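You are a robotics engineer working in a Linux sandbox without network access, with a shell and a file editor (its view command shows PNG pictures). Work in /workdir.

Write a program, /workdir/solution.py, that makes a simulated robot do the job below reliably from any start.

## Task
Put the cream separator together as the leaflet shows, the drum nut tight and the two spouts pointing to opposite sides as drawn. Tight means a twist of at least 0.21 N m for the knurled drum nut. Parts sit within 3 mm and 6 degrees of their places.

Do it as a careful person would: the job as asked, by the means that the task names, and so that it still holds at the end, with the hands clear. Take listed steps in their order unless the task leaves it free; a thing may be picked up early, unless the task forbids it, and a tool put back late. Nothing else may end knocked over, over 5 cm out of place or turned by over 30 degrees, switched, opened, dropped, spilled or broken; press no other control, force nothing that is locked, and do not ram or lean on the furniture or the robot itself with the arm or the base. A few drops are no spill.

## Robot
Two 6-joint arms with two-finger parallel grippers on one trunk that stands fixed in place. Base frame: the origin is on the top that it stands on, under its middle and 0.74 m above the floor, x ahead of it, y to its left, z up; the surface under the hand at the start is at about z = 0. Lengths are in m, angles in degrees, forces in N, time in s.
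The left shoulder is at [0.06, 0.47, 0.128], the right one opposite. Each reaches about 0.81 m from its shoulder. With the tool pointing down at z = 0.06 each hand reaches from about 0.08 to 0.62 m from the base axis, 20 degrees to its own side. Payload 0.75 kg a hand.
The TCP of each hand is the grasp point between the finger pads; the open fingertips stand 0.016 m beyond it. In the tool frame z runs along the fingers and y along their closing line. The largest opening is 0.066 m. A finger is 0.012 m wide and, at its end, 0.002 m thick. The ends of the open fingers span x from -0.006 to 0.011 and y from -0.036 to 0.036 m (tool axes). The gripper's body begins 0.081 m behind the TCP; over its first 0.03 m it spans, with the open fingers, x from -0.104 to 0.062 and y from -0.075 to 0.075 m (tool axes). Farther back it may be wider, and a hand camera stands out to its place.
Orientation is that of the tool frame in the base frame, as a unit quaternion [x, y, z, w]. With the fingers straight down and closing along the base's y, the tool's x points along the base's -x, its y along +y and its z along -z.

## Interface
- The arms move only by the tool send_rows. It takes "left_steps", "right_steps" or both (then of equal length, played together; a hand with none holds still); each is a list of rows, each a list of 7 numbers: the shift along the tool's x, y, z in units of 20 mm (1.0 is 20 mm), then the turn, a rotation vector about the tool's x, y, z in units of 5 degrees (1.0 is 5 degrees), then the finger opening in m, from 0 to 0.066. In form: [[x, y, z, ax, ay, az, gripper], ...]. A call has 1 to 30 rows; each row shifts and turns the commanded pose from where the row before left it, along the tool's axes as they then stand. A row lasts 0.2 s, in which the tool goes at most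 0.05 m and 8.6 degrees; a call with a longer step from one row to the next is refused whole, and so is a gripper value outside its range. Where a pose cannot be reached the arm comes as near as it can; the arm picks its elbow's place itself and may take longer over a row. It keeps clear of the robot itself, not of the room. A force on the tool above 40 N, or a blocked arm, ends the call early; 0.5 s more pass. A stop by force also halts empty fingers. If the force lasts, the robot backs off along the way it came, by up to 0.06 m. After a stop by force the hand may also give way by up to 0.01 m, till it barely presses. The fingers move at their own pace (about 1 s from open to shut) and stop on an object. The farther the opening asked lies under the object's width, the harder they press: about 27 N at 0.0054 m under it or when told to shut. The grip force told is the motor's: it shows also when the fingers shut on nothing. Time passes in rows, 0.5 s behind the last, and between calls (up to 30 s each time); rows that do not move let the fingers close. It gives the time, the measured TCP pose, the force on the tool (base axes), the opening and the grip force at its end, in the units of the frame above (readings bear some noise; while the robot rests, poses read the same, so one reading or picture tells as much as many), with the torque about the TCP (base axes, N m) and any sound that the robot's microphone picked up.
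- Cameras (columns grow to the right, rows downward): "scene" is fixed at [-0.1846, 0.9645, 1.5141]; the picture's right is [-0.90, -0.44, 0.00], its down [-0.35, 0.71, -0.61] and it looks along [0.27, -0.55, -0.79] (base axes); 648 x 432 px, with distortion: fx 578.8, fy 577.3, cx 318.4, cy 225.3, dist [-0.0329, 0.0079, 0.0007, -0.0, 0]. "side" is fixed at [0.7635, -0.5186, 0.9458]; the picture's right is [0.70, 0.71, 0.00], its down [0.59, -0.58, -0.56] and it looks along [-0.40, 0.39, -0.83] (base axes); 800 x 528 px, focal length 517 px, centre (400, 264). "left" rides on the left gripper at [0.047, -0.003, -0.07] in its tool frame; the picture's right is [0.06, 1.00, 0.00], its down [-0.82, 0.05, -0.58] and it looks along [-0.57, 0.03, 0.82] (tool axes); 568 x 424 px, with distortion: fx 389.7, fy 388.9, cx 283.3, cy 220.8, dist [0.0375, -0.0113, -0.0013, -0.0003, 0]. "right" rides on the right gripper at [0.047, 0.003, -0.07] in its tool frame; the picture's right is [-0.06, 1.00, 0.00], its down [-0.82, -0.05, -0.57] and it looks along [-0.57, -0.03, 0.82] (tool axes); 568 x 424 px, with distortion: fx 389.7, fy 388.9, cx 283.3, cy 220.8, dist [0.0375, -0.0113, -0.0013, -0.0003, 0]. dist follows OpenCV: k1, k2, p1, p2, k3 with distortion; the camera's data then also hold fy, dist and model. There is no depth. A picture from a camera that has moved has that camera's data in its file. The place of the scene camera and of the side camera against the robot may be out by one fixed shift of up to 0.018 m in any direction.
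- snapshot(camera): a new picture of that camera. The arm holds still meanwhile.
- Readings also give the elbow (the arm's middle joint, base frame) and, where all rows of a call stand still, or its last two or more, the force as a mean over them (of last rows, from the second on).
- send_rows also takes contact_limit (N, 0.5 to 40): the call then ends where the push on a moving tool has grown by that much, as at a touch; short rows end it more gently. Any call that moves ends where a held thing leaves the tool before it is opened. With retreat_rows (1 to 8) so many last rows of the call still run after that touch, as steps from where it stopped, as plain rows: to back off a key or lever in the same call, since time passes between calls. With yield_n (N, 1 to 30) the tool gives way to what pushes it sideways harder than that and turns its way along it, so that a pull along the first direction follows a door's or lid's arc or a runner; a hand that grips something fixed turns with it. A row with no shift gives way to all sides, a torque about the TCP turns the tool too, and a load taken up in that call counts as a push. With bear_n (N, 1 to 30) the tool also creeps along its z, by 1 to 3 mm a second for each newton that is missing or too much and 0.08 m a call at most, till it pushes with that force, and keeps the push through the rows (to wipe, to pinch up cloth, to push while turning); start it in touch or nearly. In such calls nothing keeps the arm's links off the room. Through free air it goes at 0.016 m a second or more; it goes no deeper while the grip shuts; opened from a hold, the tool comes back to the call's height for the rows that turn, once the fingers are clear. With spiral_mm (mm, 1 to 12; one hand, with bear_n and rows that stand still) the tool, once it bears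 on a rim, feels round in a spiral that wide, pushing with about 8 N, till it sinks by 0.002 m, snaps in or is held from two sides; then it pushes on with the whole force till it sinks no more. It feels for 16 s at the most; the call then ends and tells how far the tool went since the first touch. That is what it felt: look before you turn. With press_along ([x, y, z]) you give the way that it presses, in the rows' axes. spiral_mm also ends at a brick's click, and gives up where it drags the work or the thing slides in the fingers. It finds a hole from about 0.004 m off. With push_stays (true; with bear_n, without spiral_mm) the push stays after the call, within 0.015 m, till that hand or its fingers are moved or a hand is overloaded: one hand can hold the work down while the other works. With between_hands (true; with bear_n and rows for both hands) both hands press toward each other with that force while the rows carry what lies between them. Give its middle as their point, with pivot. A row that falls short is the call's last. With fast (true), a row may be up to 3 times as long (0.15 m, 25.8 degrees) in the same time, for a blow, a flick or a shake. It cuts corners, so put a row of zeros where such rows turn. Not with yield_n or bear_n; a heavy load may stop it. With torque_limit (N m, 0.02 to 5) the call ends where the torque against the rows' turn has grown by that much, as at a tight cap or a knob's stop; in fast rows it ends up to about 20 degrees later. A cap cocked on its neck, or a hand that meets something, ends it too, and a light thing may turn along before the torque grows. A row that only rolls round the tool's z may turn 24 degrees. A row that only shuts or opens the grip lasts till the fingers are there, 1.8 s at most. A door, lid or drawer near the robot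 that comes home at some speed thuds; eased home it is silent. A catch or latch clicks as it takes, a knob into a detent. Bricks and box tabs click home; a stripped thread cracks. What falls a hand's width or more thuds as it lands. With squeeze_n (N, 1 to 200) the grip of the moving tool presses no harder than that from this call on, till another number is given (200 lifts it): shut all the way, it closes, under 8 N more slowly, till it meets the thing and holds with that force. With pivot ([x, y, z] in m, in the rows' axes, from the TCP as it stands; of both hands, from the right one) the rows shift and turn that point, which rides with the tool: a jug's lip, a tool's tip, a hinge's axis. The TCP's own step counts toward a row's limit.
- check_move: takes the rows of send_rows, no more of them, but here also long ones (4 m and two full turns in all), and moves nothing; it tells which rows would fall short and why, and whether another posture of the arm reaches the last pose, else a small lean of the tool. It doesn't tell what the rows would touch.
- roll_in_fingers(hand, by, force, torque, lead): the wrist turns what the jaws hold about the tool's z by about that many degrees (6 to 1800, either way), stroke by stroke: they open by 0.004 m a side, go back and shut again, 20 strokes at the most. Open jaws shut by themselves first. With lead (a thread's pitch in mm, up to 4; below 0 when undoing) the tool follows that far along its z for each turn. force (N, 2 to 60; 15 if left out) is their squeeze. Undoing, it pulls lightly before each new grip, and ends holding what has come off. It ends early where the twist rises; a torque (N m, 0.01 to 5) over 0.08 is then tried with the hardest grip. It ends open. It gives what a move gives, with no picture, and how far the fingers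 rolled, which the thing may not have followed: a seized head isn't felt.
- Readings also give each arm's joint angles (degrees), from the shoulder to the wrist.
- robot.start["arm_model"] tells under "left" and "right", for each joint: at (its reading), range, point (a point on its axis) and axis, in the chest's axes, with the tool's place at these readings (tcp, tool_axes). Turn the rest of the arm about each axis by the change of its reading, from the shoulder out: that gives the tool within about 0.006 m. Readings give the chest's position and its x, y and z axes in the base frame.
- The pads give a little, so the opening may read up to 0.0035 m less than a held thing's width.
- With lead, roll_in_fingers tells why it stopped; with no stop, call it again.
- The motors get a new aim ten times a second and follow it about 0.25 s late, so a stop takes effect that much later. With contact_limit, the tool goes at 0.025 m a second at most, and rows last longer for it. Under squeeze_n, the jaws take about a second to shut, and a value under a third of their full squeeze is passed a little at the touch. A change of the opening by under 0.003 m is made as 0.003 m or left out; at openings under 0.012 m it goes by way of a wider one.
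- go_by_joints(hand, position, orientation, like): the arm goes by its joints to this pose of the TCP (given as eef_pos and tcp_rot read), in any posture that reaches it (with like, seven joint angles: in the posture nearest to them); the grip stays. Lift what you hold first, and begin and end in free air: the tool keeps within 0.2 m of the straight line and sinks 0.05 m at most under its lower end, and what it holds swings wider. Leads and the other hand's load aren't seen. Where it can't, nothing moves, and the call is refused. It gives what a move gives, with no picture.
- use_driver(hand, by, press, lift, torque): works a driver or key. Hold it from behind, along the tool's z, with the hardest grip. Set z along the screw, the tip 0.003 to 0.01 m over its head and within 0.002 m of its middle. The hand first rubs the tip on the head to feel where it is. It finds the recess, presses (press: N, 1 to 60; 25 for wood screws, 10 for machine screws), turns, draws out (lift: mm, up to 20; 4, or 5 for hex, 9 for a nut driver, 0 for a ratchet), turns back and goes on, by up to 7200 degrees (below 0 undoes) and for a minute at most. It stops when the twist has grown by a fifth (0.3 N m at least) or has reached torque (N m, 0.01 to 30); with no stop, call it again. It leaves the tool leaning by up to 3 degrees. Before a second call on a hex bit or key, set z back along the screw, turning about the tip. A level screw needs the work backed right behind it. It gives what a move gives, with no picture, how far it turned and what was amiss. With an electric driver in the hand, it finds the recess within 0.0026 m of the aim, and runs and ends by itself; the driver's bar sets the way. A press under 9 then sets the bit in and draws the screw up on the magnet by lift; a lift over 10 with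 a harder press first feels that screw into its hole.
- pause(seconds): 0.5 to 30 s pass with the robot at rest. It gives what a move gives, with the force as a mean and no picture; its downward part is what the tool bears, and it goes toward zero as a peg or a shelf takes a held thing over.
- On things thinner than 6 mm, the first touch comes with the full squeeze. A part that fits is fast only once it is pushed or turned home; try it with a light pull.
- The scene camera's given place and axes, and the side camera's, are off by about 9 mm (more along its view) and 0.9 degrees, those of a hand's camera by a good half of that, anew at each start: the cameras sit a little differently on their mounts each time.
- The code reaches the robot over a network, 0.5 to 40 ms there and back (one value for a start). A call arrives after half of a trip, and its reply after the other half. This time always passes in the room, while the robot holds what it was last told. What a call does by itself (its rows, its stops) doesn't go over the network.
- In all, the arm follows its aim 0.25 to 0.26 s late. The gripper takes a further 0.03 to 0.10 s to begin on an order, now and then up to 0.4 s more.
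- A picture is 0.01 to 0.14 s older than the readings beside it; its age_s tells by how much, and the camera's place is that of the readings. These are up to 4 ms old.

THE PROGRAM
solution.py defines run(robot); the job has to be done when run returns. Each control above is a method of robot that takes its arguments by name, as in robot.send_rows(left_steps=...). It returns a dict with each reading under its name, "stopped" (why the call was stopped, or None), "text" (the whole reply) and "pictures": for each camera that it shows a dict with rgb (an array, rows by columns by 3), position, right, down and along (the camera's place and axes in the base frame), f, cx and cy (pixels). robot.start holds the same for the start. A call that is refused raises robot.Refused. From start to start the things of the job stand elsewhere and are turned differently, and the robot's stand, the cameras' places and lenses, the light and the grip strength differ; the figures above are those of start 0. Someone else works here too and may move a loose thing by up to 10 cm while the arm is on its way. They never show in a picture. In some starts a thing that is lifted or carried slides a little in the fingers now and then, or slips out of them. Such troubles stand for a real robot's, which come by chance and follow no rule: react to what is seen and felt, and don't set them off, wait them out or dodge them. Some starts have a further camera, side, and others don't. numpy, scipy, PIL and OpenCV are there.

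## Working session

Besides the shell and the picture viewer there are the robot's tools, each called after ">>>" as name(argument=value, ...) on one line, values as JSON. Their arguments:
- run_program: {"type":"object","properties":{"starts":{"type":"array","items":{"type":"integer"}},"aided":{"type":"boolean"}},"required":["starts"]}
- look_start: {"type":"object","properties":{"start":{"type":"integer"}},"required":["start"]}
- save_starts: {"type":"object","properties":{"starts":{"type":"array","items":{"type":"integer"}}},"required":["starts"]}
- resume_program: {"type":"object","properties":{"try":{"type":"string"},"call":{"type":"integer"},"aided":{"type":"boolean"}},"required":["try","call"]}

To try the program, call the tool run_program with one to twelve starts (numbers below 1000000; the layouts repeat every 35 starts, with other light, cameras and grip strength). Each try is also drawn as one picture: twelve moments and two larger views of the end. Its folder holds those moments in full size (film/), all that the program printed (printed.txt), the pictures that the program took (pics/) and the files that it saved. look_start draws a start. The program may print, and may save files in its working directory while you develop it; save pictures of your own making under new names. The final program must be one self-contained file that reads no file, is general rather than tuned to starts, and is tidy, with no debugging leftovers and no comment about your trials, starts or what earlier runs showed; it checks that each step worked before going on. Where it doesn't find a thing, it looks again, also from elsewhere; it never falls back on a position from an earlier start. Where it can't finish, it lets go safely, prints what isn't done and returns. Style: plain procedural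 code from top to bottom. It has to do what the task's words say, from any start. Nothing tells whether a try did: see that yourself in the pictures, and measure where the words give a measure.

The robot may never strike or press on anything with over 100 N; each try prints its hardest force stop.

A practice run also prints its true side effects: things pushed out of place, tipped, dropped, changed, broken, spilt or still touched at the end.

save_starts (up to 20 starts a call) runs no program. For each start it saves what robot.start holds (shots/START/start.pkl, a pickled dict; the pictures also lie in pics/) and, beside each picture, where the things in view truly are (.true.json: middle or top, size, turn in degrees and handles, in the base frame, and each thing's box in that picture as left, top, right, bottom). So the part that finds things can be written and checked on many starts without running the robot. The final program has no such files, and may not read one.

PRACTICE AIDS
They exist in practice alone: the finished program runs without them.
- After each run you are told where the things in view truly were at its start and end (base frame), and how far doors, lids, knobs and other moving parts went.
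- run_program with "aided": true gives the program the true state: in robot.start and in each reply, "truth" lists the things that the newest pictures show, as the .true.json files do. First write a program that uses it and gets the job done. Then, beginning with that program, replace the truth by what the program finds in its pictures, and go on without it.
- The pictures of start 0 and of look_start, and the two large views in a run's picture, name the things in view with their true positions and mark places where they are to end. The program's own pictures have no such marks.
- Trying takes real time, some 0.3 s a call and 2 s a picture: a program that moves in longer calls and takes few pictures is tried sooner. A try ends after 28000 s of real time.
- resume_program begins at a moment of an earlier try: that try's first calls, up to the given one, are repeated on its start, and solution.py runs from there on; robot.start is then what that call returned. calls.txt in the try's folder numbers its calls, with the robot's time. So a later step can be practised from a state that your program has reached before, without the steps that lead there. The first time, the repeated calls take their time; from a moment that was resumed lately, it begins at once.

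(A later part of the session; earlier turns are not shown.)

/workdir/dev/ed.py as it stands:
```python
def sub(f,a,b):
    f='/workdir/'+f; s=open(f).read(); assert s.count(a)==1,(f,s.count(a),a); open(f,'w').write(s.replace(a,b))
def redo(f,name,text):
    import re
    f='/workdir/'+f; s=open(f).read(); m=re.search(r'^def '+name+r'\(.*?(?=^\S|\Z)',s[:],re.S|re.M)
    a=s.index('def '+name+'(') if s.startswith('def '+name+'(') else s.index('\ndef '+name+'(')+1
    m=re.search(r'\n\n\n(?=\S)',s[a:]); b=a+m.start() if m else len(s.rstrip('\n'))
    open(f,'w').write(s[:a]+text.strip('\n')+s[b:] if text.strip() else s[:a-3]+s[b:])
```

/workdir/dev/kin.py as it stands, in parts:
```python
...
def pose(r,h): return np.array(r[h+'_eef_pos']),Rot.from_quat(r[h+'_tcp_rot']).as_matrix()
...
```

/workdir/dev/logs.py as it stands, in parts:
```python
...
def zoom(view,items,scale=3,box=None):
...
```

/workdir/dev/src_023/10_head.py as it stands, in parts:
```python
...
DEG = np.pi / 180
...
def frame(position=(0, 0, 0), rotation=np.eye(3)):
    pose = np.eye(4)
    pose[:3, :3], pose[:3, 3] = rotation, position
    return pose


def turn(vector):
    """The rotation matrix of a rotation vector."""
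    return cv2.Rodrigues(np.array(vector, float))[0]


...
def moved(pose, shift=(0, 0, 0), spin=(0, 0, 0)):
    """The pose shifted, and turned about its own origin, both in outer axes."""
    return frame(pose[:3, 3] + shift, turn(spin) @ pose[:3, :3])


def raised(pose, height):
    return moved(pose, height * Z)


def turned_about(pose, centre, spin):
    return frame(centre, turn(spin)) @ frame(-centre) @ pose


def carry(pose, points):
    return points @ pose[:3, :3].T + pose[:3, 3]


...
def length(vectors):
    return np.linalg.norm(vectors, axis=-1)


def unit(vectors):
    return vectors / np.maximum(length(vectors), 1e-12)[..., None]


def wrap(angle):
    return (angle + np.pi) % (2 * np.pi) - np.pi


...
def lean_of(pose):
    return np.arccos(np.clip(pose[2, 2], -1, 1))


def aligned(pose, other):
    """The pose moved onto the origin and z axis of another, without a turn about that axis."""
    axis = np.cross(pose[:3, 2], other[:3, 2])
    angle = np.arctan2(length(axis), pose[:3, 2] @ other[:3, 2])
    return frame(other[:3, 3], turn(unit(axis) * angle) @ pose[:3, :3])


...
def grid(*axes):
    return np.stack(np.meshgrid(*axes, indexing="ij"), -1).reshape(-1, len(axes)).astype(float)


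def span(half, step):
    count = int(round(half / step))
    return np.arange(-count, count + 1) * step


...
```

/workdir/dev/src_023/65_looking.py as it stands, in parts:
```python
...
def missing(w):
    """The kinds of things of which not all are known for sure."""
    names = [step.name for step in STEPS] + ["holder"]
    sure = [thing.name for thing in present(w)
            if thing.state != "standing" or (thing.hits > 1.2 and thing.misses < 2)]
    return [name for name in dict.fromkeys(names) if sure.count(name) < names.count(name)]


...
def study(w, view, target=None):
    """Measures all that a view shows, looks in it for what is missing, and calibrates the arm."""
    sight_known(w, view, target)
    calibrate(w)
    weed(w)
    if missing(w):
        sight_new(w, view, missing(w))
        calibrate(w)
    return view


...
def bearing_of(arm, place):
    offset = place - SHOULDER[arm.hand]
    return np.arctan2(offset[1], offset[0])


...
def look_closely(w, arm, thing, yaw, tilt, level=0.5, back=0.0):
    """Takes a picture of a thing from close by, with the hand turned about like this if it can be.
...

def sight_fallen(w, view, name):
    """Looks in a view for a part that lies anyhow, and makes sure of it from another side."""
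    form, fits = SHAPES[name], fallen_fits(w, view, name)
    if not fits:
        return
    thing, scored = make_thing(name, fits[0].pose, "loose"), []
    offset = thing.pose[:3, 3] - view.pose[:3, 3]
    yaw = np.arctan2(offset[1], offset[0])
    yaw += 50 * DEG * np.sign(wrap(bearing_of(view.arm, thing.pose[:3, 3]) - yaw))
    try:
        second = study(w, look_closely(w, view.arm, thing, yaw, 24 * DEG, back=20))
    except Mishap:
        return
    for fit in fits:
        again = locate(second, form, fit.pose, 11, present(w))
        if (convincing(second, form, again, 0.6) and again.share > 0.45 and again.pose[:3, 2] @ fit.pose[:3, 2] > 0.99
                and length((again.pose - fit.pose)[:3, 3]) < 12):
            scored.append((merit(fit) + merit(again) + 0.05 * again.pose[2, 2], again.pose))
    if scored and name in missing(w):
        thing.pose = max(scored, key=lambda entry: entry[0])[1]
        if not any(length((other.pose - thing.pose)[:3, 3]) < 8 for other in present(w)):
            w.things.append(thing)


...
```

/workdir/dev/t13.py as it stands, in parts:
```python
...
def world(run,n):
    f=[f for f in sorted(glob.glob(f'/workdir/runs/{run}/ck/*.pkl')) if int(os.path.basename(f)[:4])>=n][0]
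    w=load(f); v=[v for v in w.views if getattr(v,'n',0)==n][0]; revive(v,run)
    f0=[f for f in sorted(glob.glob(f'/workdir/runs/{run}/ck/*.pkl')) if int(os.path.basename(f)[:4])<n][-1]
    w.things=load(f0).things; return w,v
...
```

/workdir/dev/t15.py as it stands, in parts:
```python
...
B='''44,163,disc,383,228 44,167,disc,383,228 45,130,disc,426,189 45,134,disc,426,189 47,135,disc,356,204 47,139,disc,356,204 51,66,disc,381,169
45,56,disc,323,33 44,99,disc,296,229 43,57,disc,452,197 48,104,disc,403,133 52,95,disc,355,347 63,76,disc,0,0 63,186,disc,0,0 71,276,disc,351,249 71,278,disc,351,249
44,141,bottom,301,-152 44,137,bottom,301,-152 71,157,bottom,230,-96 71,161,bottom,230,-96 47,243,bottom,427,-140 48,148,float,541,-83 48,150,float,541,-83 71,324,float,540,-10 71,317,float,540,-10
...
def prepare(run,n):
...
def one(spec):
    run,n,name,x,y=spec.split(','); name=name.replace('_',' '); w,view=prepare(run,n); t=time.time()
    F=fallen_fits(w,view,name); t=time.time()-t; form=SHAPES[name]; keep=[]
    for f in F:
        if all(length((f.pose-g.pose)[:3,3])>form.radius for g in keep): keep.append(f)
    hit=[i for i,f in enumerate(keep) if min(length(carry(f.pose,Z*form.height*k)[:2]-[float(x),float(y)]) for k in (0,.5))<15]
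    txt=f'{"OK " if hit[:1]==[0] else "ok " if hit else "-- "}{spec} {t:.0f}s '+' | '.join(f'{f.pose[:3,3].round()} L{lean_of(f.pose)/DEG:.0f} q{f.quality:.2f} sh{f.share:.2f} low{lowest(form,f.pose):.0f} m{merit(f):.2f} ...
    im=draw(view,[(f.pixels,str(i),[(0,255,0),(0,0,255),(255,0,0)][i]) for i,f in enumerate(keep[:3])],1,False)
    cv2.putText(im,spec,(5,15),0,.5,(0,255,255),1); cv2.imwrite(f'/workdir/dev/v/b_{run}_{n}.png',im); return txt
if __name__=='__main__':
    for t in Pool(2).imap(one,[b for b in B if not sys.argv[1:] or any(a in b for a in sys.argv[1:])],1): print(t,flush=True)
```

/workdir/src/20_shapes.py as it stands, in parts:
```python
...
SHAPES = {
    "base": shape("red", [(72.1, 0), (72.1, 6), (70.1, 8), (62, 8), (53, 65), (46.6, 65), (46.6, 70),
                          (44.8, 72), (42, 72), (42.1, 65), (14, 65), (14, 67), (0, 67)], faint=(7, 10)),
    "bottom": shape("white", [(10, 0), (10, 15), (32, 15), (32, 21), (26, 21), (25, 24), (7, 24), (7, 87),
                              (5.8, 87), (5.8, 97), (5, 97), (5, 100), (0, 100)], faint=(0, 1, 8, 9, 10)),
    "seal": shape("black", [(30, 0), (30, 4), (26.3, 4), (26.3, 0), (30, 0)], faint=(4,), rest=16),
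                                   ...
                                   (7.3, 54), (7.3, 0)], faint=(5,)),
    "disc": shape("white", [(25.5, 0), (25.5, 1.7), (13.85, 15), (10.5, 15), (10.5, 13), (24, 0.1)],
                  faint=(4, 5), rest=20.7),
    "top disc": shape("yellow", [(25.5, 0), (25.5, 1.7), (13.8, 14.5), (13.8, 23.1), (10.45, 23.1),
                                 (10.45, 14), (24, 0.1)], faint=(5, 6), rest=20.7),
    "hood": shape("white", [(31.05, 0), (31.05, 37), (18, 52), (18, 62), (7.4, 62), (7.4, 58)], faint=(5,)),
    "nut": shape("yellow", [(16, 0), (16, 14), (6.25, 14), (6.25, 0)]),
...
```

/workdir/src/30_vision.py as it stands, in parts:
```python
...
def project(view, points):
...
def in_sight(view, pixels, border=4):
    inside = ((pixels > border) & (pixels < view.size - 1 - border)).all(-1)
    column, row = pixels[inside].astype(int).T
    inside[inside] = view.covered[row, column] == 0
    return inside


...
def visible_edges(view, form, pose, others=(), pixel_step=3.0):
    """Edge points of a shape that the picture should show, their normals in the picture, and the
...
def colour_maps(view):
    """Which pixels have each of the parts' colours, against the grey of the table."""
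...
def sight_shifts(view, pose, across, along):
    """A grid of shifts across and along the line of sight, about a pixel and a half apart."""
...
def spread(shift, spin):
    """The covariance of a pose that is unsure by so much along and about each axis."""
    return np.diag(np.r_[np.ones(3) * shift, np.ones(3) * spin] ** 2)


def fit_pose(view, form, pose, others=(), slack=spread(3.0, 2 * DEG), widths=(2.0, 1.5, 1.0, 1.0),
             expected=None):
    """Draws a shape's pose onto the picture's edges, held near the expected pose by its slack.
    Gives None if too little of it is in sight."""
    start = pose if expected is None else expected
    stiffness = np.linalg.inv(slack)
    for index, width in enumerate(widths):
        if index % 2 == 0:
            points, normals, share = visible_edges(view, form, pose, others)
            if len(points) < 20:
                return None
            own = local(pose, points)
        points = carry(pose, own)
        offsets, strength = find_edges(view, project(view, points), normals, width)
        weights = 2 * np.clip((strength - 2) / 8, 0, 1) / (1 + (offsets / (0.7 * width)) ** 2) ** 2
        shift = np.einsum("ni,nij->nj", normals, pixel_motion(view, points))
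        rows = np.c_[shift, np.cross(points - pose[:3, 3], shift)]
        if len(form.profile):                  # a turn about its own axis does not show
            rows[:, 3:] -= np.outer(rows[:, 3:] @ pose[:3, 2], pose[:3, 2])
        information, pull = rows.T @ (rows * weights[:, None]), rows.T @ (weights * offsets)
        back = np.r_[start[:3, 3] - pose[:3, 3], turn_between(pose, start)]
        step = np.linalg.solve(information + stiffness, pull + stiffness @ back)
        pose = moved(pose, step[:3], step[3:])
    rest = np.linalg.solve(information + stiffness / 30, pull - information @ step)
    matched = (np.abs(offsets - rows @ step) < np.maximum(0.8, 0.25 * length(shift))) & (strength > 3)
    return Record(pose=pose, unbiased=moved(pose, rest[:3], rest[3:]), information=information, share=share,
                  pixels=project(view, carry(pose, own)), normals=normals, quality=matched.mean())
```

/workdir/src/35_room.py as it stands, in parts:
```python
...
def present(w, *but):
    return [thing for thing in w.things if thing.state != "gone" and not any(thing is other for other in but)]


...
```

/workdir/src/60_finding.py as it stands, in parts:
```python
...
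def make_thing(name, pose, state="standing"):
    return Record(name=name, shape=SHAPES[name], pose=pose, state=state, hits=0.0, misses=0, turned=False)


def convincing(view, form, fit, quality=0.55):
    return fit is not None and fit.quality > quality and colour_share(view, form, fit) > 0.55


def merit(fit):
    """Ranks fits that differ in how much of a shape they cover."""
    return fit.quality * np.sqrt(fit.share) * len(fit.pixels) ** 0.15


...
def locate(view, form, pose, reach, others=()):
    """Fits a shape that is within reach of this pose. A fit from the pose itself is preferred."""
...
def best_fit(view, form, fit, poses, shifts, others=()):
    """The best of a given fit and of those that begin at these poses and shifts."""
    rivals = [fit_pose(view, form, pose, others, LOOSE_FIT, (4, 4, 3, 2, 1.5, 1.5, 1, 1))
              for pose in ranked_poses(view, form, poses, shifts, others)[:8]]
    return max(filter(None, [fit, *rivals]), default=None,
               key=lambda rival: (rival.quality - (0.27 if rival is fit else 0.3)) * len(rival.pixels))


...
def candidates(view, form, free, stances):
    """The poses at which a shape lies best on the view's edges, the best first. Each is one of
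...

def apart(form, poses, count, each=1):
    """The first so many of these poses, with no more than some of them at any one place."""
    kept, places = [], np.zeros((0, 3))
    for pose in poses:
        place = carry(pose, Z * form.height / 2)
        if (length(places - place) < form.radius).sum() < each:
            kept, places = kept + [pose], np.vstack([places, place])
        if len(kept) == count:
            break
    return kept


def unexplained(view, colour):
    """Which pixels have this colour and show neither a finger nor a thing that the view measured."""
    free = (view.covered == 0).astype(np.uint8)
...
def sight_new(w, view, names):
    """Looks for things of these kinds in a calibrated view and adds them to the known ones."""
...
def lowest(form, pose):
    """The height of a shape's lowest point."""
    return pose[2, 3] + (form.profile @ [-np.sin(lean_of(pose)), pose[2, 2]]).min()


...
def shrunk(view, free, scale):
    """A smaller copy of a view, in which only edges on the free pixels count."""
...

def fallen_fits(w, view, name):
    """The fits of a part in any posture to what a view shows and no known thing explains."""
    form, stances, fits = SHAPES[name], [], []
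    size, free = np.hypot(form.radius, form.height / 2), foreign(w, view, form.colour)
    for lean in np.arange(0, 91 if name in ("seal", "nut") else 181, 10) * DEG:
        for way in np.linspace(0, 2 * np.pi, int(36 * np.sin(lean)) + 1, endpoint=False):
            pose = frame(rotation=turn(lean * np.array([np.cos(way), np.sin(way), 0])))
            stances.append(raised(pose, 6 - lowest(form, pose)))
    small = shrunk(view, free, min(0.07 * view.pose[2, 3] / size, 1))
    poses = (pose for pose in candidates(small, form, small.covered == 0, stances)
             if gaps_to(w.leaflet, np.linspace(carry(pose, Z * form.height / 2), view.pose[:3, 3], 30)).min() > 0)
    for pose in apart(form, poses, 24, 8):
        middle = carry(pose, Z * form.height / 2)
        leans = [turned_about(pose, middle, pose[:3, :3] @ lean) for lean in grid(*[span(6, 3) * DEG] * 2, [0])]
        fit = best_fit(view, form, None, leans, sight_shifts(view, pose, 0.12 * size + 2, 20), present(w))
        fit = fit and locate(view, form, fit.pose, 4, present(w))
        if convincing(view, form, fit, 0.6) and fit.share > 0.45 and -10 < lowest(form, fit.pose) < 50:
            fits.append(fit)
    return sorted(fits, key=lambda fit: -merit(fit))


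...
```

View /workdir/dev/v/a.png

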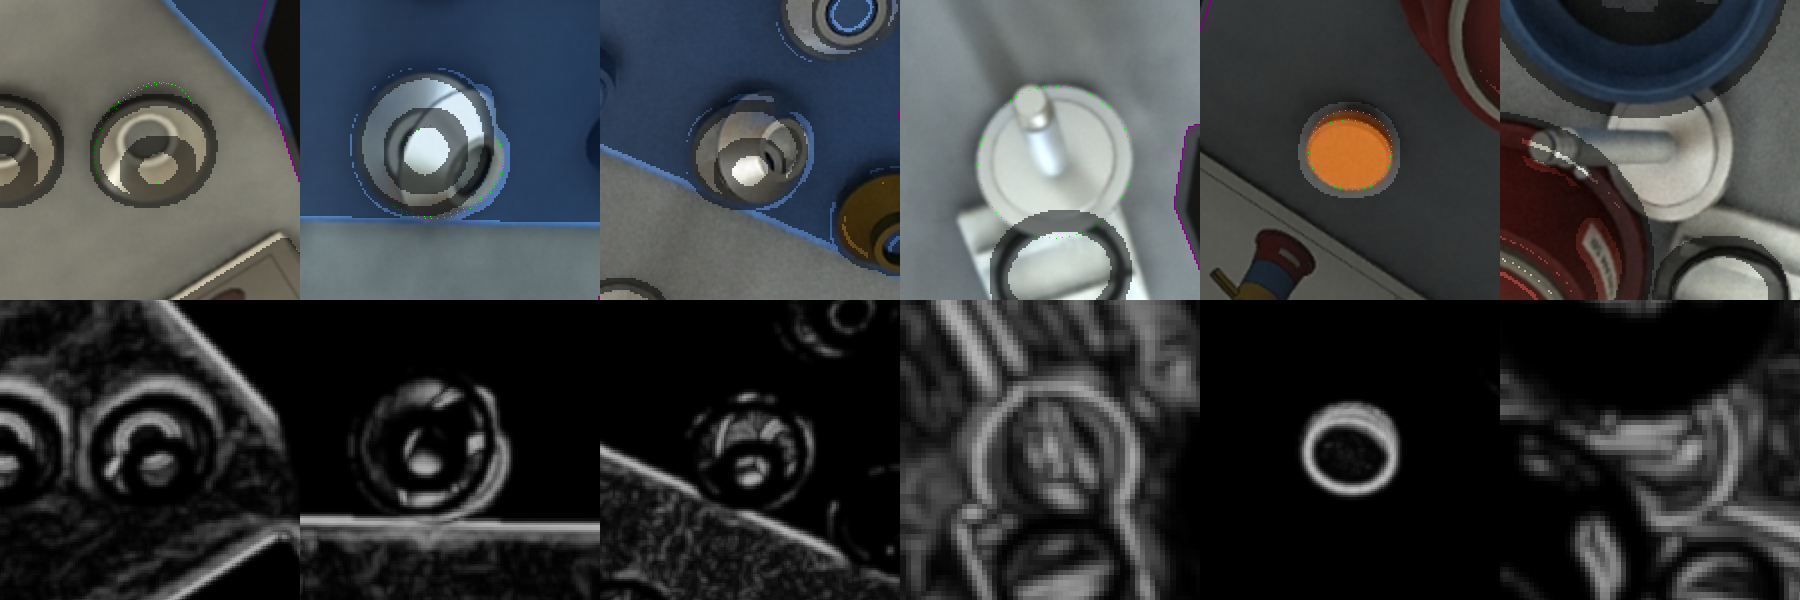

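```bash
cd /workdir; cat > dev/t17.py <<'E'
import sys; sys.path.insert(0,'/workdir/dev')
from t15 import *
ims=[]
for run,n,name,p,ax in [('44',101,'disc',(295.9,229.2,20.1),(.42,.11,-.9)),('45',58,'disc',(323.1,32.7,14.9),(0,0,-1)),('47',120,'top disc',(452,226.8,33.3),(-.19,-.01,-.98))]:
    w,view=world('023_start'+run,n); form=SHAPES[name]; ax=unit(np.array(ax,float)); pose=aligned(frame(rotation=turn(np.pi*X)),frame(p,np.c_[X,Y,ax]))
    fit=locate(view,form,pose,4); print(fit.quality, fit.pose[:3,3])
    items=[(fit.pixels,(0,255,0))]
    a=np.linspace(0,7,40)
    for r,z,c in ((12.5,13,(0,0,255)),(24,0,(255,0,0))): items.append((project(view,carry(fit.pose,np.c_[r*np.cos(a),r*np.sin(a),z+0*a])),c))
    ims.append(cv2.resize(zoom(view,items,5),(560,560)))
cv2.imwrite('/workdir/dev/v/a.png',np.hstack(ims))
E
python dev/t17.py
```

```text
0.6944444444444444 [296.14 228.83  19.81]
0.7717391304347826 [323.41  32.46  14.56]
0.8193832599118943 [452.09 226.75  33.18]
```

View /workdir/dev/v/a.png

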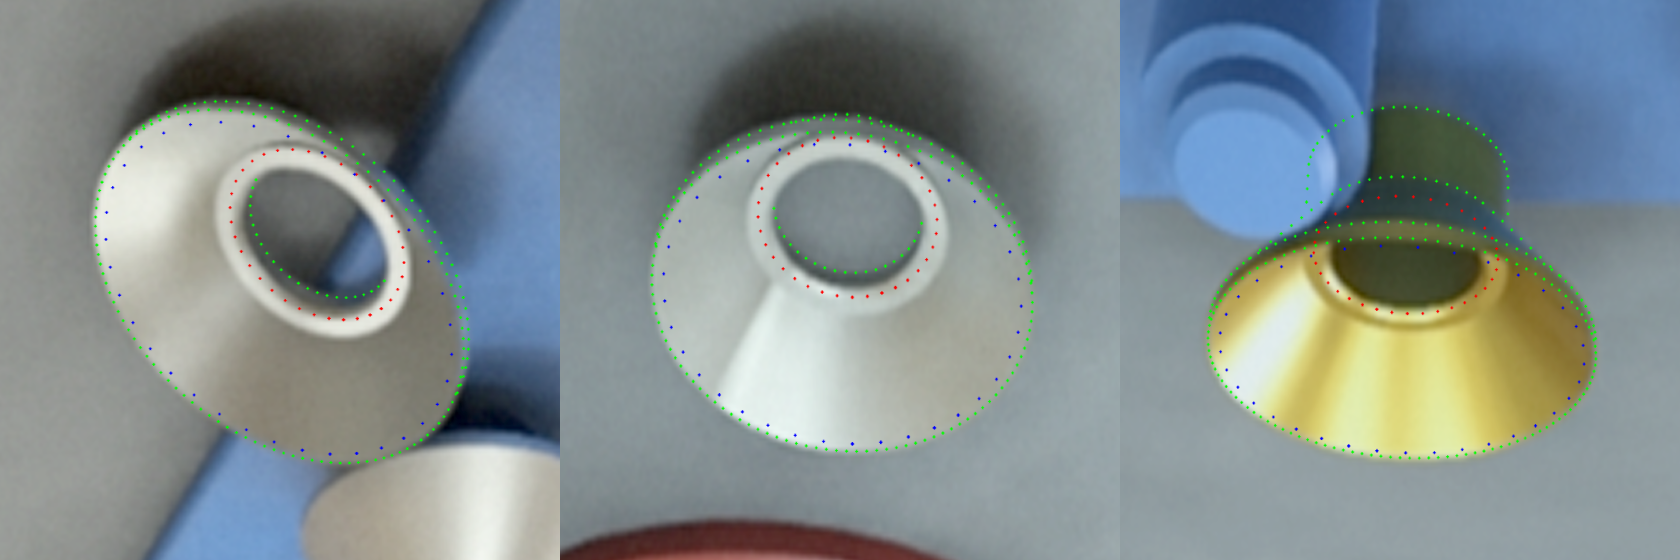

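```bash
cd /workdir; python - <<'E'
import sys; sys.path.insert(0,'/workdir/dev')
from ed import *
sub('src/20_shapes.py','''(13.85, 15), (10.5, 15), (10.5, 13), (24, 0.1)],
                  faint=(4, 5), rest=20.7),''','''(13.85, 15), (10.5, 15), (10.5, 11.7), (13.85, 11.7),
                            (24.5, 0.1)], faint=(4, 6), rest=20.7),''')
sub('src/20_shapes.py','''(10.45, 14), (24, 0.1)], faint=(5, 6), rest=20.7),''','''(10.45, 11.7), (13.8, 11.7), (24.5, 0.1)], faint=(5, 7), rest=20.7),''')
redo('src/60_finding.py','foreign','''
def foreign(w, view, name):
    """Which pixels have a part's colour, and show neither the leaflet nor an edge of a known
    thing. Edges that hardly fit a part of the same kind are left, as another may lie on it."""
    known = np.zeros(view.covered.shape, np.uint8)
    for thing in present(w):
        fit = fit_pose(view, thing.shape, thing.pose, present(w, thing))
        if fit and (thing.name != name or fit.quality > 0.72):
            known[tuple(np.clip(fit.pixels + 0.5, 0, view.size - 1).astype(int).T[::-1])] = 1
    sheet = project(view, carry(w.leaflet.pose, grid([0], span(210, 30), np.linspace(8, 290, 10))))
    cv2.fillConvexPoly(known, cv2.convexHull(sheet.astype(np.int32)), 1)
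    tinted = colour_maps(view)[SHAPES[name].colour].astype(np.uint8)
    return (cv2.dilate(tinted, np.ones((7, 7))) > cv2.dilate(known, np.ones((5, 5)))) & (view.covered == 0)
''')
redo('src/60_finding.py','fallen_fits','''
def stances_of(form, step):
    """The ways in which a part may lie on something, so many degrees apart."""
    poses = [frame(rotation=turn(lean * np.array([np.cos(way), np.sin(way), 0])))
             for lean in np.arange(0, 116 if form.height > 2.1 * form.radius else 181, step) * DEG
             for way in np.linspace(0, 2 * np.pi, int(360 / step * np.sin(lean)) + 1, endpoint=False)]
    return [raised(pose, 6 - lowest(form, pose)) for pose in poses]


def fallen_fits(w, view, name, near=None):
    """The fits of a part in any posture to what no known thing explains in a view, the best first.
    Near a given place the search is finer."""
    form, free, fits = SHAPES[name], foreign(w, view, name), []
    size = np.hypot(form.radius, form.height / 2)
    if near is None:
        stances, scale = stances_of(form, 10), 0.07 * view.pose[2, 3] / size
    else:
        far, pixels = length(near - view.pose[:3, 3]), grid(*map(np.arange, view.size))
        free &= length(pixels - project(view, near)).reshape(view.size).T < (size + 25) * view.focal[0] / far
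        stances, scale = stances_of(form, 7.5), 0.085 * far / size
    small = shrunk(view, free, min(scale, 1))
    for pose in apart(form, candidates(small, form, small.covered == 0, stances), 24, 6 if near is None else 16):
        middle = carry(pose, Z * form.height / 2)
        leans = [turned_about(pose, middle, pose[:3, :3] @ lean) for lean in grid(*[span(6, 3) * DEG] * 2, [0])]
        fit = best_fit(view, form, None, leans, sight_shifts(view, pose, 0.12 * size + 2, 20), present(w))
        fit = fit and locate(view, form, fit.pose, 4, present(w))
        if convincing(view, form, fit) and fit.share > 0.45 and -22 < lowest(form, fit.pose) < 50:
            fits.append(fit)
    return sorted(fits, key=lambda fit: -merit(fit))
''')
redo('src/60_finding.py','apart','''
def apart(form, poses, count, each=1):
    """The first so many of these poses, with no more than some of them, all leaning differently,
    at any one place."""
    kept, places, axes = [], np.zeros((0, 3)), np.zeros((0, 3))
    for pose in poses:
        place = carry(pose, Z * form.height / 2)
        there = length(places - place) < form.radius
        if there.sum() < each and (axes[there] @ pose[:3, 2] < np.cos(12 * DEG)).all():
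            kept, places, axes = kept + [pose], np.vstack([places, place]), np.vstack([axes, pose[:3, 2]])
        if len(kept) == count:
            break
    return kept
''')
E
sed -i 's/^45,56,disc,323,33 44,99/63,186,disc,500,130 45,56,disc,323,33 44,99/; s/ 63,76,disc,0,0 63,186,disc,0,0//' dev/t15.py
OMP_NUM_THREADS=1 python dev/t15.py
```

```text
OK 44,163,disc,383,228 19s [380. 228.  24.] L174 q0.87 sh1.00 low7 m1.79
OK 44,167,disc,383,228 20s [381. 228.  23.] L174 q0.82 sh1.00 low7 m1.67 | [298. 227.  -2.] L18 q0.56 sh0.47 low-9 m0.71
OK 45,130,disc,426,189 22s [427. 181.  20.] L40 q0.77 sh0.96 low4 m1.57 | [325.  60.  37.] L165 q0.55 sh1.00 low19 m1.11
-- 45,134,disc,426,189 24s [417. 165.  20.] L1 q0.67 sh0.97 low20 m1.38
-- 47,135,disc,356,204 19s [341. 207.  20.] L0 q0.74 sh1.00 low20 m1.57
OK 47,139,disc,356,204 21s [353. 203.  18.] L34 q0.79 sh0.83 low4 m1.47
OK 51,66,disc,381,169 23s [392. 166.  20.] L29 q0.93 sh1.00 low7 m1.88
ok 63,186,disc,500,130 20s [457.  83.  39.] L128 q0.67 sh0.81 low18 m1.23 | [511. 122.  15.] L48 q0.79 sh0.60 low-4 m1.19
OK 45,56,disc,323,33 24s [323.  32.  15.] L179 q0.72 sh1.00 low-1 m1.44 | [484.  79.   5.] L3 q0.72 sh0.59 low4 m1.03
OK 44,99,disc,296,229 21s [296. 229.  20.] L155 q0.93 sh1.00 low1 m1.92
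OK 43,57,disc,452,197 19s [452. 197.  21.] L35 q0.80 sh0.99 low6 m1.67 | [441. 210.  48.] L120 q0.58 sh0.96 low25 m1.17
OK 48,104,disc,403,133 21s [405. 133.   6.] L18 q0.88 sh1.00 low-2 m1.82
-- 52,95,disc,355,347 19s [425. 188.  25.] L57 q0.68 sh0.87 low4 m1.27 | [283.  74.  32.] L120 q0.56 sh0.94 low9 m1.06
OK 71,276,disc,351,249 18s [352. 255.  22.] L36 q0.75 sh1.00 low7 m1.56 | [388. 120.  37.] L165 q0.66 sh0.81 low19 m1.16
-- 71,278,disc,351,249 22s [409. 105.  17.] L73 q0.90 sh0.55 low-8 m1.27
-- 44,141,bottom,301,-152 10s [ 314. -124.    6.] L37 q0.79 sh0.77 low-1 m1.55
-- 44,137,bottom,301,-152 8s [ 314. -124.    7.] L37 q0.78 sh0.84 low-1 m1.58
-- 71,157,bottom,230,-96 9s 
OK 71,161,bottom,230,-96 10s [234. -65.   6.] L37 q0.62 sh1.00 low-1 m1.44
OK 47,243,bottom,427,-140 10s [ 428. -138.   34.] L109 q0.76 sh1.00 low-3 m1.54
OK 48,148,float,541,-83 7s [543. -85.  10.] L177 q0.90 sh1.00 low-14 m1.66
-- 48,150,float,541,-83 3s 
OK 71,324,float,540,-10 5s [549.  -4.  15.] L136 q0.92 sh0.87 low-7 m1.53
-- 71,317,float,540,-10 10s [562.  14.   2.] L136 q0.85 sh1.00 low-20 m1.54
-- 50,59,nut,0,0 5s [ 474. -327.    0.] L124 q0.59 sh1.00 low-21 m1.11
-- 50,65,nut,0,0 7s [ 442. -321.    6.] L47 q0.63 sh1.00 low-5 m1.19 | [ 464. -324.   15.] L146 q0.57 sh1.00 low-6 m1.08
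OK 45,175,tap,524,-272 8s [ 523. -273.    8.] L85 q0.70 sh1.00 low2 m1.39 | [ 513. -274.   23.] L95 q0.66 sh1.00 low5 m1.31
OK 63,58,tap,523,-103 6s [ 524. -103.    5.] L84 q0.81 sh0.68 low-1 m1.26
OK 47,96,top_disc,472,-9 6s [472.  -8.  25.] L118 q0.81 sh1.00 low2 m1.66 | [465.  10.  47.] L108 q0.58 sh1.00 low23 m1.23
OK 47,191,hood,692,205 12s [694. 205.  46.] L119 q0.84 sh0.98 low0 m1.81
OK 52,76,hood,421,189 13s [421. 189.  62.] L180 q0.89 sh1.00 low0 m1.82 | [280.  20.  18.] L105 q0.62 sh0.82 low-22 m1.19
OK 44,207,skim_spout,365,-204 6s [ 366. -203.   50.] L90 q0.85 sh1.00 low-1 m1.99
-- 63,234,seal,254,-100 13s 
OK 46,87,distributor,402,240 13s [403. 241.  30.] L106 q0.61 sh1.00 low6 m1.29
OK 51,119,cream_spout,539,-328 5s [ 538. -328.    6.] L5 q0.76 sh0.62 low2 m1.49
```

```bash
cd /workdir; cat > dev/t17.py <<'E'
import sys; sys.path.insert(0,'/workdir/dev')
from t15 import *
ims=[]
for run,n,name in [('71',317,'float'),('71',324,'float'),('48',148,'float')]:
    w,view=prepare(run,n); form=SHAPES[name]; fit=fallen_fits(w,view,name)[0]; eye=view.pose[:3,3]
    print(fit.pose[:3,3],eye,fit.pose[:3,2])
    p=fit.pose.copy(); p[:3,3]=eye+(p[:3,3]-eye)*(eye[2]/(eye[2]-lowest(form,p))); print(p[:3,3])
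    items=[(project(view,visible_edges(view,form,p)[0]),(0,255,0))]
    ims.append(cv2.resize(zoom(view,items,7),(560,560)))
cv2.imwrite('/workdir/dev/v/a.png',np.hstack(ims))
E
python dev/t17.py
```

```text
[562.08  13.82   2.28] [ 274.96 -251.04  331.54] [ 0.65 -0.26 -0.71]
[545.94  -1.07  20.79]
[549.31  -3.59  15.44] [363.17 168.39 295.13] [ 0.56 -0.4  -0.72]
[545.14   0.27  21.71]
[542.92 -84.65  10.48] [ 339.2  -181.87  326.08] [ 0.05  0.02 -1.  ]
[534.61 -88.62  23.36]
```

View /workdir/dev/v/a.png

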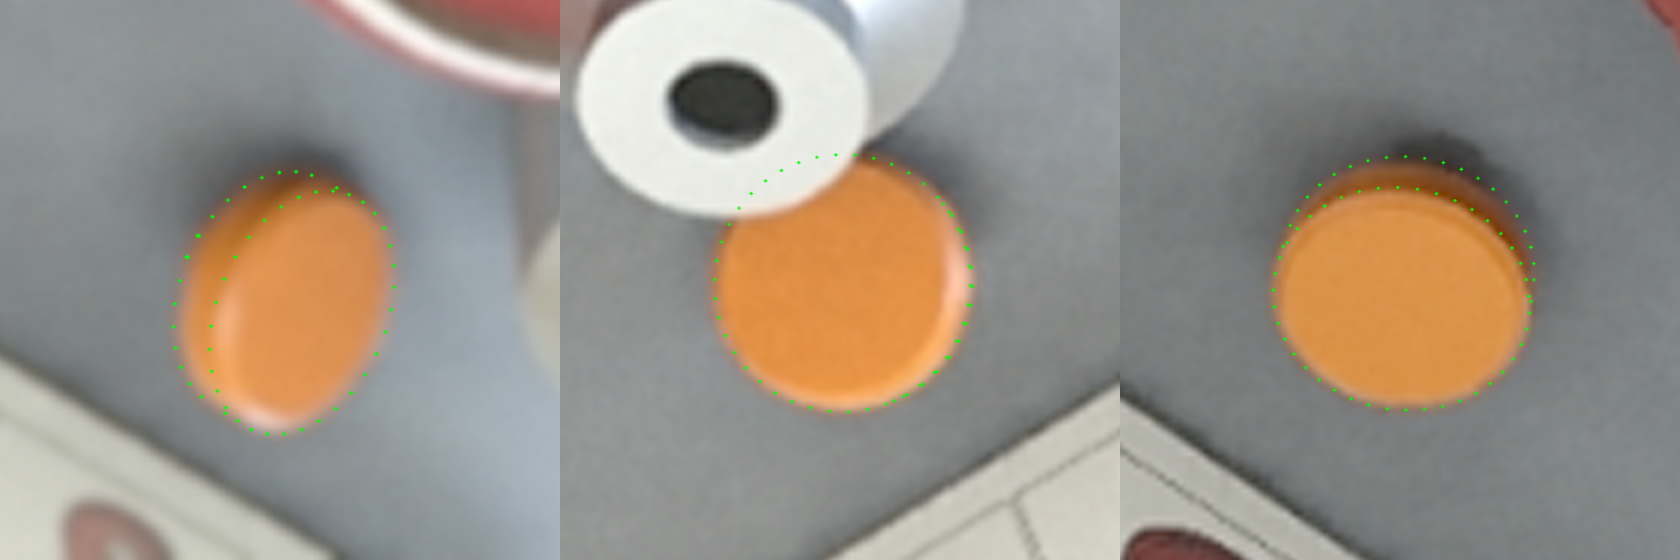

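```bash
cd /workdir; python - <<'E'
import sys; sys.path.insert(0,'/workdir/dev')
from ed import *
sub('src/20_shapes.py','''(7.4, 62), (7.4, 58)], faint=(5,)),''','''(7.4, 62), (7.4, 58), (14, 58), (14, 51),
                            (27.2, 36), (27.2, 0)], faint=(5, 6, 7, 8)),''')
sub('src/60_finding.py','''def foreign(w''','''def grounded(view, form, pose):
    """A fitted pose, brought nearer along the line of sight if it lies below the table."""
    sunk, ray = min(lowest(form, pose), 0), pose[:3, 3] - view.pose[:3, 3]
    return moved(pose, ray * sunk / (view.pose[2, 3] - sunk))


def foreign(w''')
redo('src/60_finding.py','stances_of','''
def stances_of(name, step):
    """The ways in which a part may lie on something, so many degrees apart. A tall part does not
    stay on its head, and a ring looks the same from both sides."""
    form = SHAPES[name]
    most = 91 if name in ("seal", "nut") else 116 if form.height > 2.1 * form.radius else 181
    poses = [frame(rotation=turn(lean * np.array([np.cos(way), np.sin(way), 0])))
             for lean in np.arange(0, most, step) * DEG
             for way in np.linspace(0, 2 * np.pi, int(360 / step * np.sin(lean)) + 1, endpoint=False)]
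    return [raised(pose, 6 - lowest(form, pose)) for pose in poses]
''')
sub('src/60_finding.py','stances_of(form, 10)','stances_of(name, 10)')
sub('src/60_finding.py','stances_of(form, 7.5)','stances_of(name, 7.5)')
sub('src/60_finding.py','''            fits.append(fit)
''','''            fit.pose = grounded(view, form, fit.pose)
            fits.append(fit)
''')
sub('src/65_looking.py','''    """Measures all that a view shows, looks in it for what is missing, and calibrates the arm."""''','''    """Measures all that a view shows, looks in it for what is missing, and calibrates the arm.
    Once the survey is over, a missing part is no longer expected on a stand."""''')
sub('src/65_looking.py','''    if missing(w):
        sight_new(w, view, missing(w))
''','''    names = [name for name in missing(w) if not (w.leaflet and SHAPES[name].rest)]
    if names:
        sight_new(w, view, names)
''')
redo('src/65_looking.py','sight_fallen','''
def confirmed_pose(w, name, views, fits):
    """Of these fits to the last view, the pose that the first view bears out best, if any."""
    form, best = SHAPES[name], (0, None)
    for fit in fits:
        if not convincing(views[-1], form, fit, 0.6) or fit.share < 0.45 or lowest(form, fit.pose) < -9:
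            continue
        pose = grounded(views[-1], form, fit.pose)
        back = fit_pose(views[0], form, pose, present(w), spread(2.0, 2 * DEG))
        known = any(length((other.pose - pose)[:3, 3]) < 6 and other.pose[:3, 2] @ pose[:3, 2] > 0.98
                    for other in present(w))
        if convincing(views[0], form, back, 0.5) and length((back.pose - pose)[:3, 3]) < 6 and not known:
            best = max(best, (merit(fit) + merit(back) + 0.05 * pose[2, 2], pose), key=lambda entry: entry[0])
    return best[1]


def sight_fallen(w, view, name):
    """Looks in a view for a part that lies anyhow, and makes sure of it from close by and from another side."""
    form, fits = SHAPES[name], fallen_fits(w, view, name)
    for pose in apart(form, [fit.pose for fit in fits if merit(fit) > 1.15], 2):
        thing, middle = make_thing(name, pose, "loose"), carry(pose, Z * form.height / 2)
        yaw = np.arctan2(*(middle - view.pose[:3, 3])[1::-1])
        yaw += 50 * DEG * np.sign(wrap(bearing_of(view.arm, middle) - yaw))
        try:
            close = study(w, look_closely(w, view.arm, thing, yaw, 24 * DEG, back=20))
        except Mishap:
            continue
        if name not in missing(w):
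            return
        rivals = [locate(close, form, fit.pose, 11, present(w)) for fit in fits
                  if length((fit.pose - pose)[:3, 3]) < 2 * form.radius]
        thing.pose = confirmed_pose(w, name, (view, close), rivals + fallen_fits(w, close, name, middle))
        if thing.pose is not None:
            return w.things.append(thing)
''')
E
cat > dev/t18.py <<'E'
"""two-view confirmation benchmark"""
import sys; sys.path.insert(0,'/workdir/dev')
from t15 import *
B2='43,57,59,disc 44,99,101,disc 45,56,58,disc 45,94,96,seal 45,175,177,tap 46,87,89,distributor 46,204,206,disc 47,61,63,disc 47,96,98,top_disc 47,118,120,top_disc 47,191,193,hood 47,243,245,bottom 48,104,106,disc 48,175,177,disc 48,230,232,bowl 49,95,97,tap 50,59,61,nut 50,65,67,nut 51,66,68,disc 52,76,78,hood 44,207,209,skim_spout 44,246,248,disc 51,119,121,cream_spout 63,238,240,seal 63,116,118,distributor 44,167,169,disc 45,130,132,disc 47,139,141,disc'.split()
def two(spec):
    run,n,m,name=spec.split(','); name=name.replace('_',' '); w,view=prepare(run,n); close=prepare(run,m)[1]; form=SHAPES[name]; t=time.time()
    fits=fallen_fits(w,view,name); out=spec
    for pose in apart(form,[f.pose for f in fits if merit(f)>1.15],2):
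        middle=carry(pose,Z*form.height/2)
        if not in_sight(close,project(close,middle[None]))[0]: out+=' unseen'; continue
        rivals=[locate(close,form,f.pose,11,present(w)) for f in fits if length((f.pose-pose)[:3,3])<2*form.radius]; more=fallen_fits(w,close,name,middle)
        p=confirmed_pose(w,name,(view,close),rivals+more); out+=f' first {pose[:3,3].round()} L{lean_of(pose)/DEG:.0f} close '+' '.join(f'{f.pose[:3,3].round()} L{lean_of(f.pose)/DEG:.0f} q{f.quality:.2f}' for f in more[:1])+' => '+('None' if p is None else f'{p[:3,3].round()} L{lean_of(p)/DEG:.0f} low{lowest(form,p):.0f}')
        if p is not None: break
    return out+f' {time.time()-t:.0f}s'
if __name__=='__main__':
    for t in Pool(2).imap(two,[b for b in B2 if not sys.argv[1:] or any(a in b for a in sys.argv[1:])],1): print(t,flush=True)
E
OMP_NUM_THREADS=1 python dev/t18.py
```

```text
43,57,59,disc first [452. 197.  21.] L35 close [452. 197.  22.] L35 q0.77 => [452. 197.  22.] L35 low8 35s
44,99,101,disc first [296. 229.  20.] L155 close [296. 228.  19.] L154 q0.78 => [296. 228.  20.] L154 low-0 38s
45,56,58,disc first [323.  33.  15.] L179 close [323.  33.  15.] L179 q0.80 => [323.  33.  15.] L179 low-0 41s
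45,94,96,seal first [291. -47.   1.] L1 close [291. -46.   0.] L0 q0.98 => [291. -46.   0.] L0 low0 26s
45,175,177,tap first [ 523. -273.    8.] L85 close [ 523. -273.    6.] L85 q0.77 => [ 523. -273.    6.] L86 low-0 20s
46,87,89,distributor first [403. 241.  30.] L106 close [402. 240.  32.] L105 q0.66 => [402. 240.  32.] L105 low8 24s
46,204,206,disc first [384. 317.  16.] L28 close [383. 319.  20.] L29 q0.84 => [383. 319.  20.] L29 low7 33s
47,61,63,disc first [269. 350.  21.] L36 close [270. 350.  22.] L36 q0.80 => [270. 350.  22.] L36 low7 31s
47,96,98,top_disc first [472.  -8.  25.] L118 close [472.  -9.  24.] L118 q0.84 => [472.  -9.  24.] L118 low0 12s
47,118,120,top_disc first [452. 229.  36.] L168 close [452. 227.  33.] L169 q0.83 => [452. 227.  33.] L169 low8 14s
47,191,193,hood first [694. 205.  46.] L119 close [692. 205.  45.] L118 q0.81 => [692. 205.  45.] L118 low0 27s
47,243,245,bottom first [ 427. -140.   37.] L109 close [ 427. -140.   37.] L109 q0.76 => [ 427. -140.   37.] L109 low-0 23s
48,104,106,disc first [403. 133.   8.] L18 close [403. 133.   8.] L18 q0.84 => [403. 133.   8.] L18 low-0 39s
48,175,177,disc first [405. 105.   1.] L2 close [405. 105.   0.] L0 q0.91 => [405. 105.   0.] L0 low-0 40s
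48,230,232,bowl first [ 477. -339.  108.] L180 close [ 477. -339.    1.] L0 q0.88 => [ 477. -339.    1.] L0 low0 13s
49,95,97,tap first [ 560. -179.    8.] L88 close  => [ 561. -178.    5.] L84 low-0 13s
50,59,61,nut 3s
50,65,67,nut first [ 437. -320.   12.] L47 close [ 446. -319.   11.] L53 q0.83 => [ 454. -319.   12.] L50 low-0 11s
51,66,68,disc unseen 24s
52,76,78,hood first [421. 189.  62.] L180 close [421. 189.  62.] L180 q0.79 => [422. 189.  62.] L180 low-0 32s
44,207,209,skim_spout first [ 365. -203.   51.] L90 close [ 365. -204.   51.] L90 q0.72 => [ 365. -204.   51.] L90 low-0 21s
44,246,248,disc 19s
51,119,121,cream_spout first [ 538. -328.    6.] L5 close [ 539. -328.    5.] L5 q0.90 => [ 539. -328.    5.] L5 low1 23s
63,238,240,seal first [254. -99.   9.] L17 close [ 254. -100.    9.] L17 q0.94 => [ 254. -100.    9.] L17 low-0 23s
63,116,118,distributor first [550. -16.  25.] L107 close [550. -14.  25.] L106 q0.86 => [550. -14.  25.] L106 low1 21s
44,167,169,disc first [381. 228.  23.] L174 close [382. 226.  23.] L174 q0.67 => [382. 226.  23.] L174 low6 33s
45,130,132,disc unseen 22s
47,139,141,disc first [353. 203.  18.] L34 close [350. 205.  21.] L37 q0.57 => [351. 204.  23.] L36 low8 26s
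```

```bash
cd /workdir; python - <<'E'
import sys; sys.path.insert(0,'/workdir/dev')
from ed import *
sub('src/30_vision.py','''normals=normals, quality=matched.mean())''','''normals=normals, matched=matched, quality=matched.mean())''')
sub('src/60_finding.py','''def merit(fit):''','''def all_round(fit):
    """Whether edges of all directions bear a fit out, and not only one or two long lines."""
    groups = (np.arctan2(*fit.normals.T) % np.pi * 3.99 / np.pi).astype(int)
    return ((np.bincount(groups, fit.matched, 4) + 1) / (np.bincount(groups, minlength=4) + 2)).min() > 0.3


def merit(fit):''')
sub('src/60_finding.py','if convincing(view, form, fit) and fit.share > 0.45 and -22','if convincing(view, form, fit) and all_round(fit) and fit.share > 0.45 and -22')
sub('src/65_looking.py','''        if not convincing(views[-1], form, fit, 0.6) or fit.share < 0.45 or lowest(form, fit.pose) < -9:
            continue
''','''        if not (convincing(views[-1], form, fit, 0.55) and all_round(fit) and fit.share > 0.45
                and lowest(form, fit.pose) > -9):
            continue
''')
E
OMP_NUM_THREADS=1 python dev/t18.py nut tap hood distrib 47,139 44,167 spout seal bottom; python dev/mont.py dev/v/a.png 3 568 runs/023_start50/vw/0059.png runs/023_start50/vw/0065.png runs/023_start50/vw/0067.png
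```

```text
45,94,96,seal first [291. -47.   1.] L1 close [291. -46.   0.] L0 q0.98 => [291. -46.   0.] L0 low0 25s
45,175,177,tap first [ 523. -273.    8.] L85 close [ 523. -273.    6.] L85 q0.77 => [ 523. -273.    6.] L86 low-0 17s
46,87,89,distributor first [403. 241.  30.] L106 close [402. 240.  32.] L105 q0.66 => [402. 240.  32.] L105 low8 21s
47,191,193,hood first [694. 205.  46.] L119 close [692. 205.  45.] L118 q0.81 => [692. 205.  45.] L118 low0 25s
47,243,245,bottom first [ 427. -140.   37.] L109 close [ 427. -140.   37.] L109 q0.76 => [ 427. -140.   37.] L109 low-0 21s
49,95,97,tap first [ 560. -179.    8.] L88 close  => [ 561. -178.    5.] L84 low-0 11s
50,59,61,nut 2s
50,65,67,nut first [ 437. -320.   12.] L47 close [ 446. -319.   11.] L53 q0.83 => [ 454. -319.   12.] L50 low-0 10s
52,76,78,hood first [421. 189.  62.] L180 close [421. 189.  62.] L180 q0.79 => [422. 189.  62.] L180 low-0 32s
44,207,209,skim_spout first [ 365. -203.   51.] L90 close [ 365. -204.   51.] L90 q0.72 => [ 365. -204.   51.] L90 low-0 20s
51,119,121,cream_spout first [ 538. -328.    6.] L5 close [ 539. -328.    5.] L5 q0.90 => [ 539. -328.    5.] L5 low1 22s
63,238,240,seal first [254. -99.   9.] L17 close [ 254. -100.    9.] L17 q0.94 => [ 254. -100.    9.] L17 low-0 22s
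63,116,118,distributor first [550. -16.  25.] L107 close [550. -14.  25.] L106 q0.86 => [550. -14.  25.] L106 low1 23s
44,167,169,disc first [381. 228.  23.] L174 close [382. 226.  23.] L174 q0.67 => [382. 226.  23.] L174 low6 35s
47,139,141,disc first [353. 203.  18.] L34 close  => [351. 204.  23.] L36 low8 31s
```

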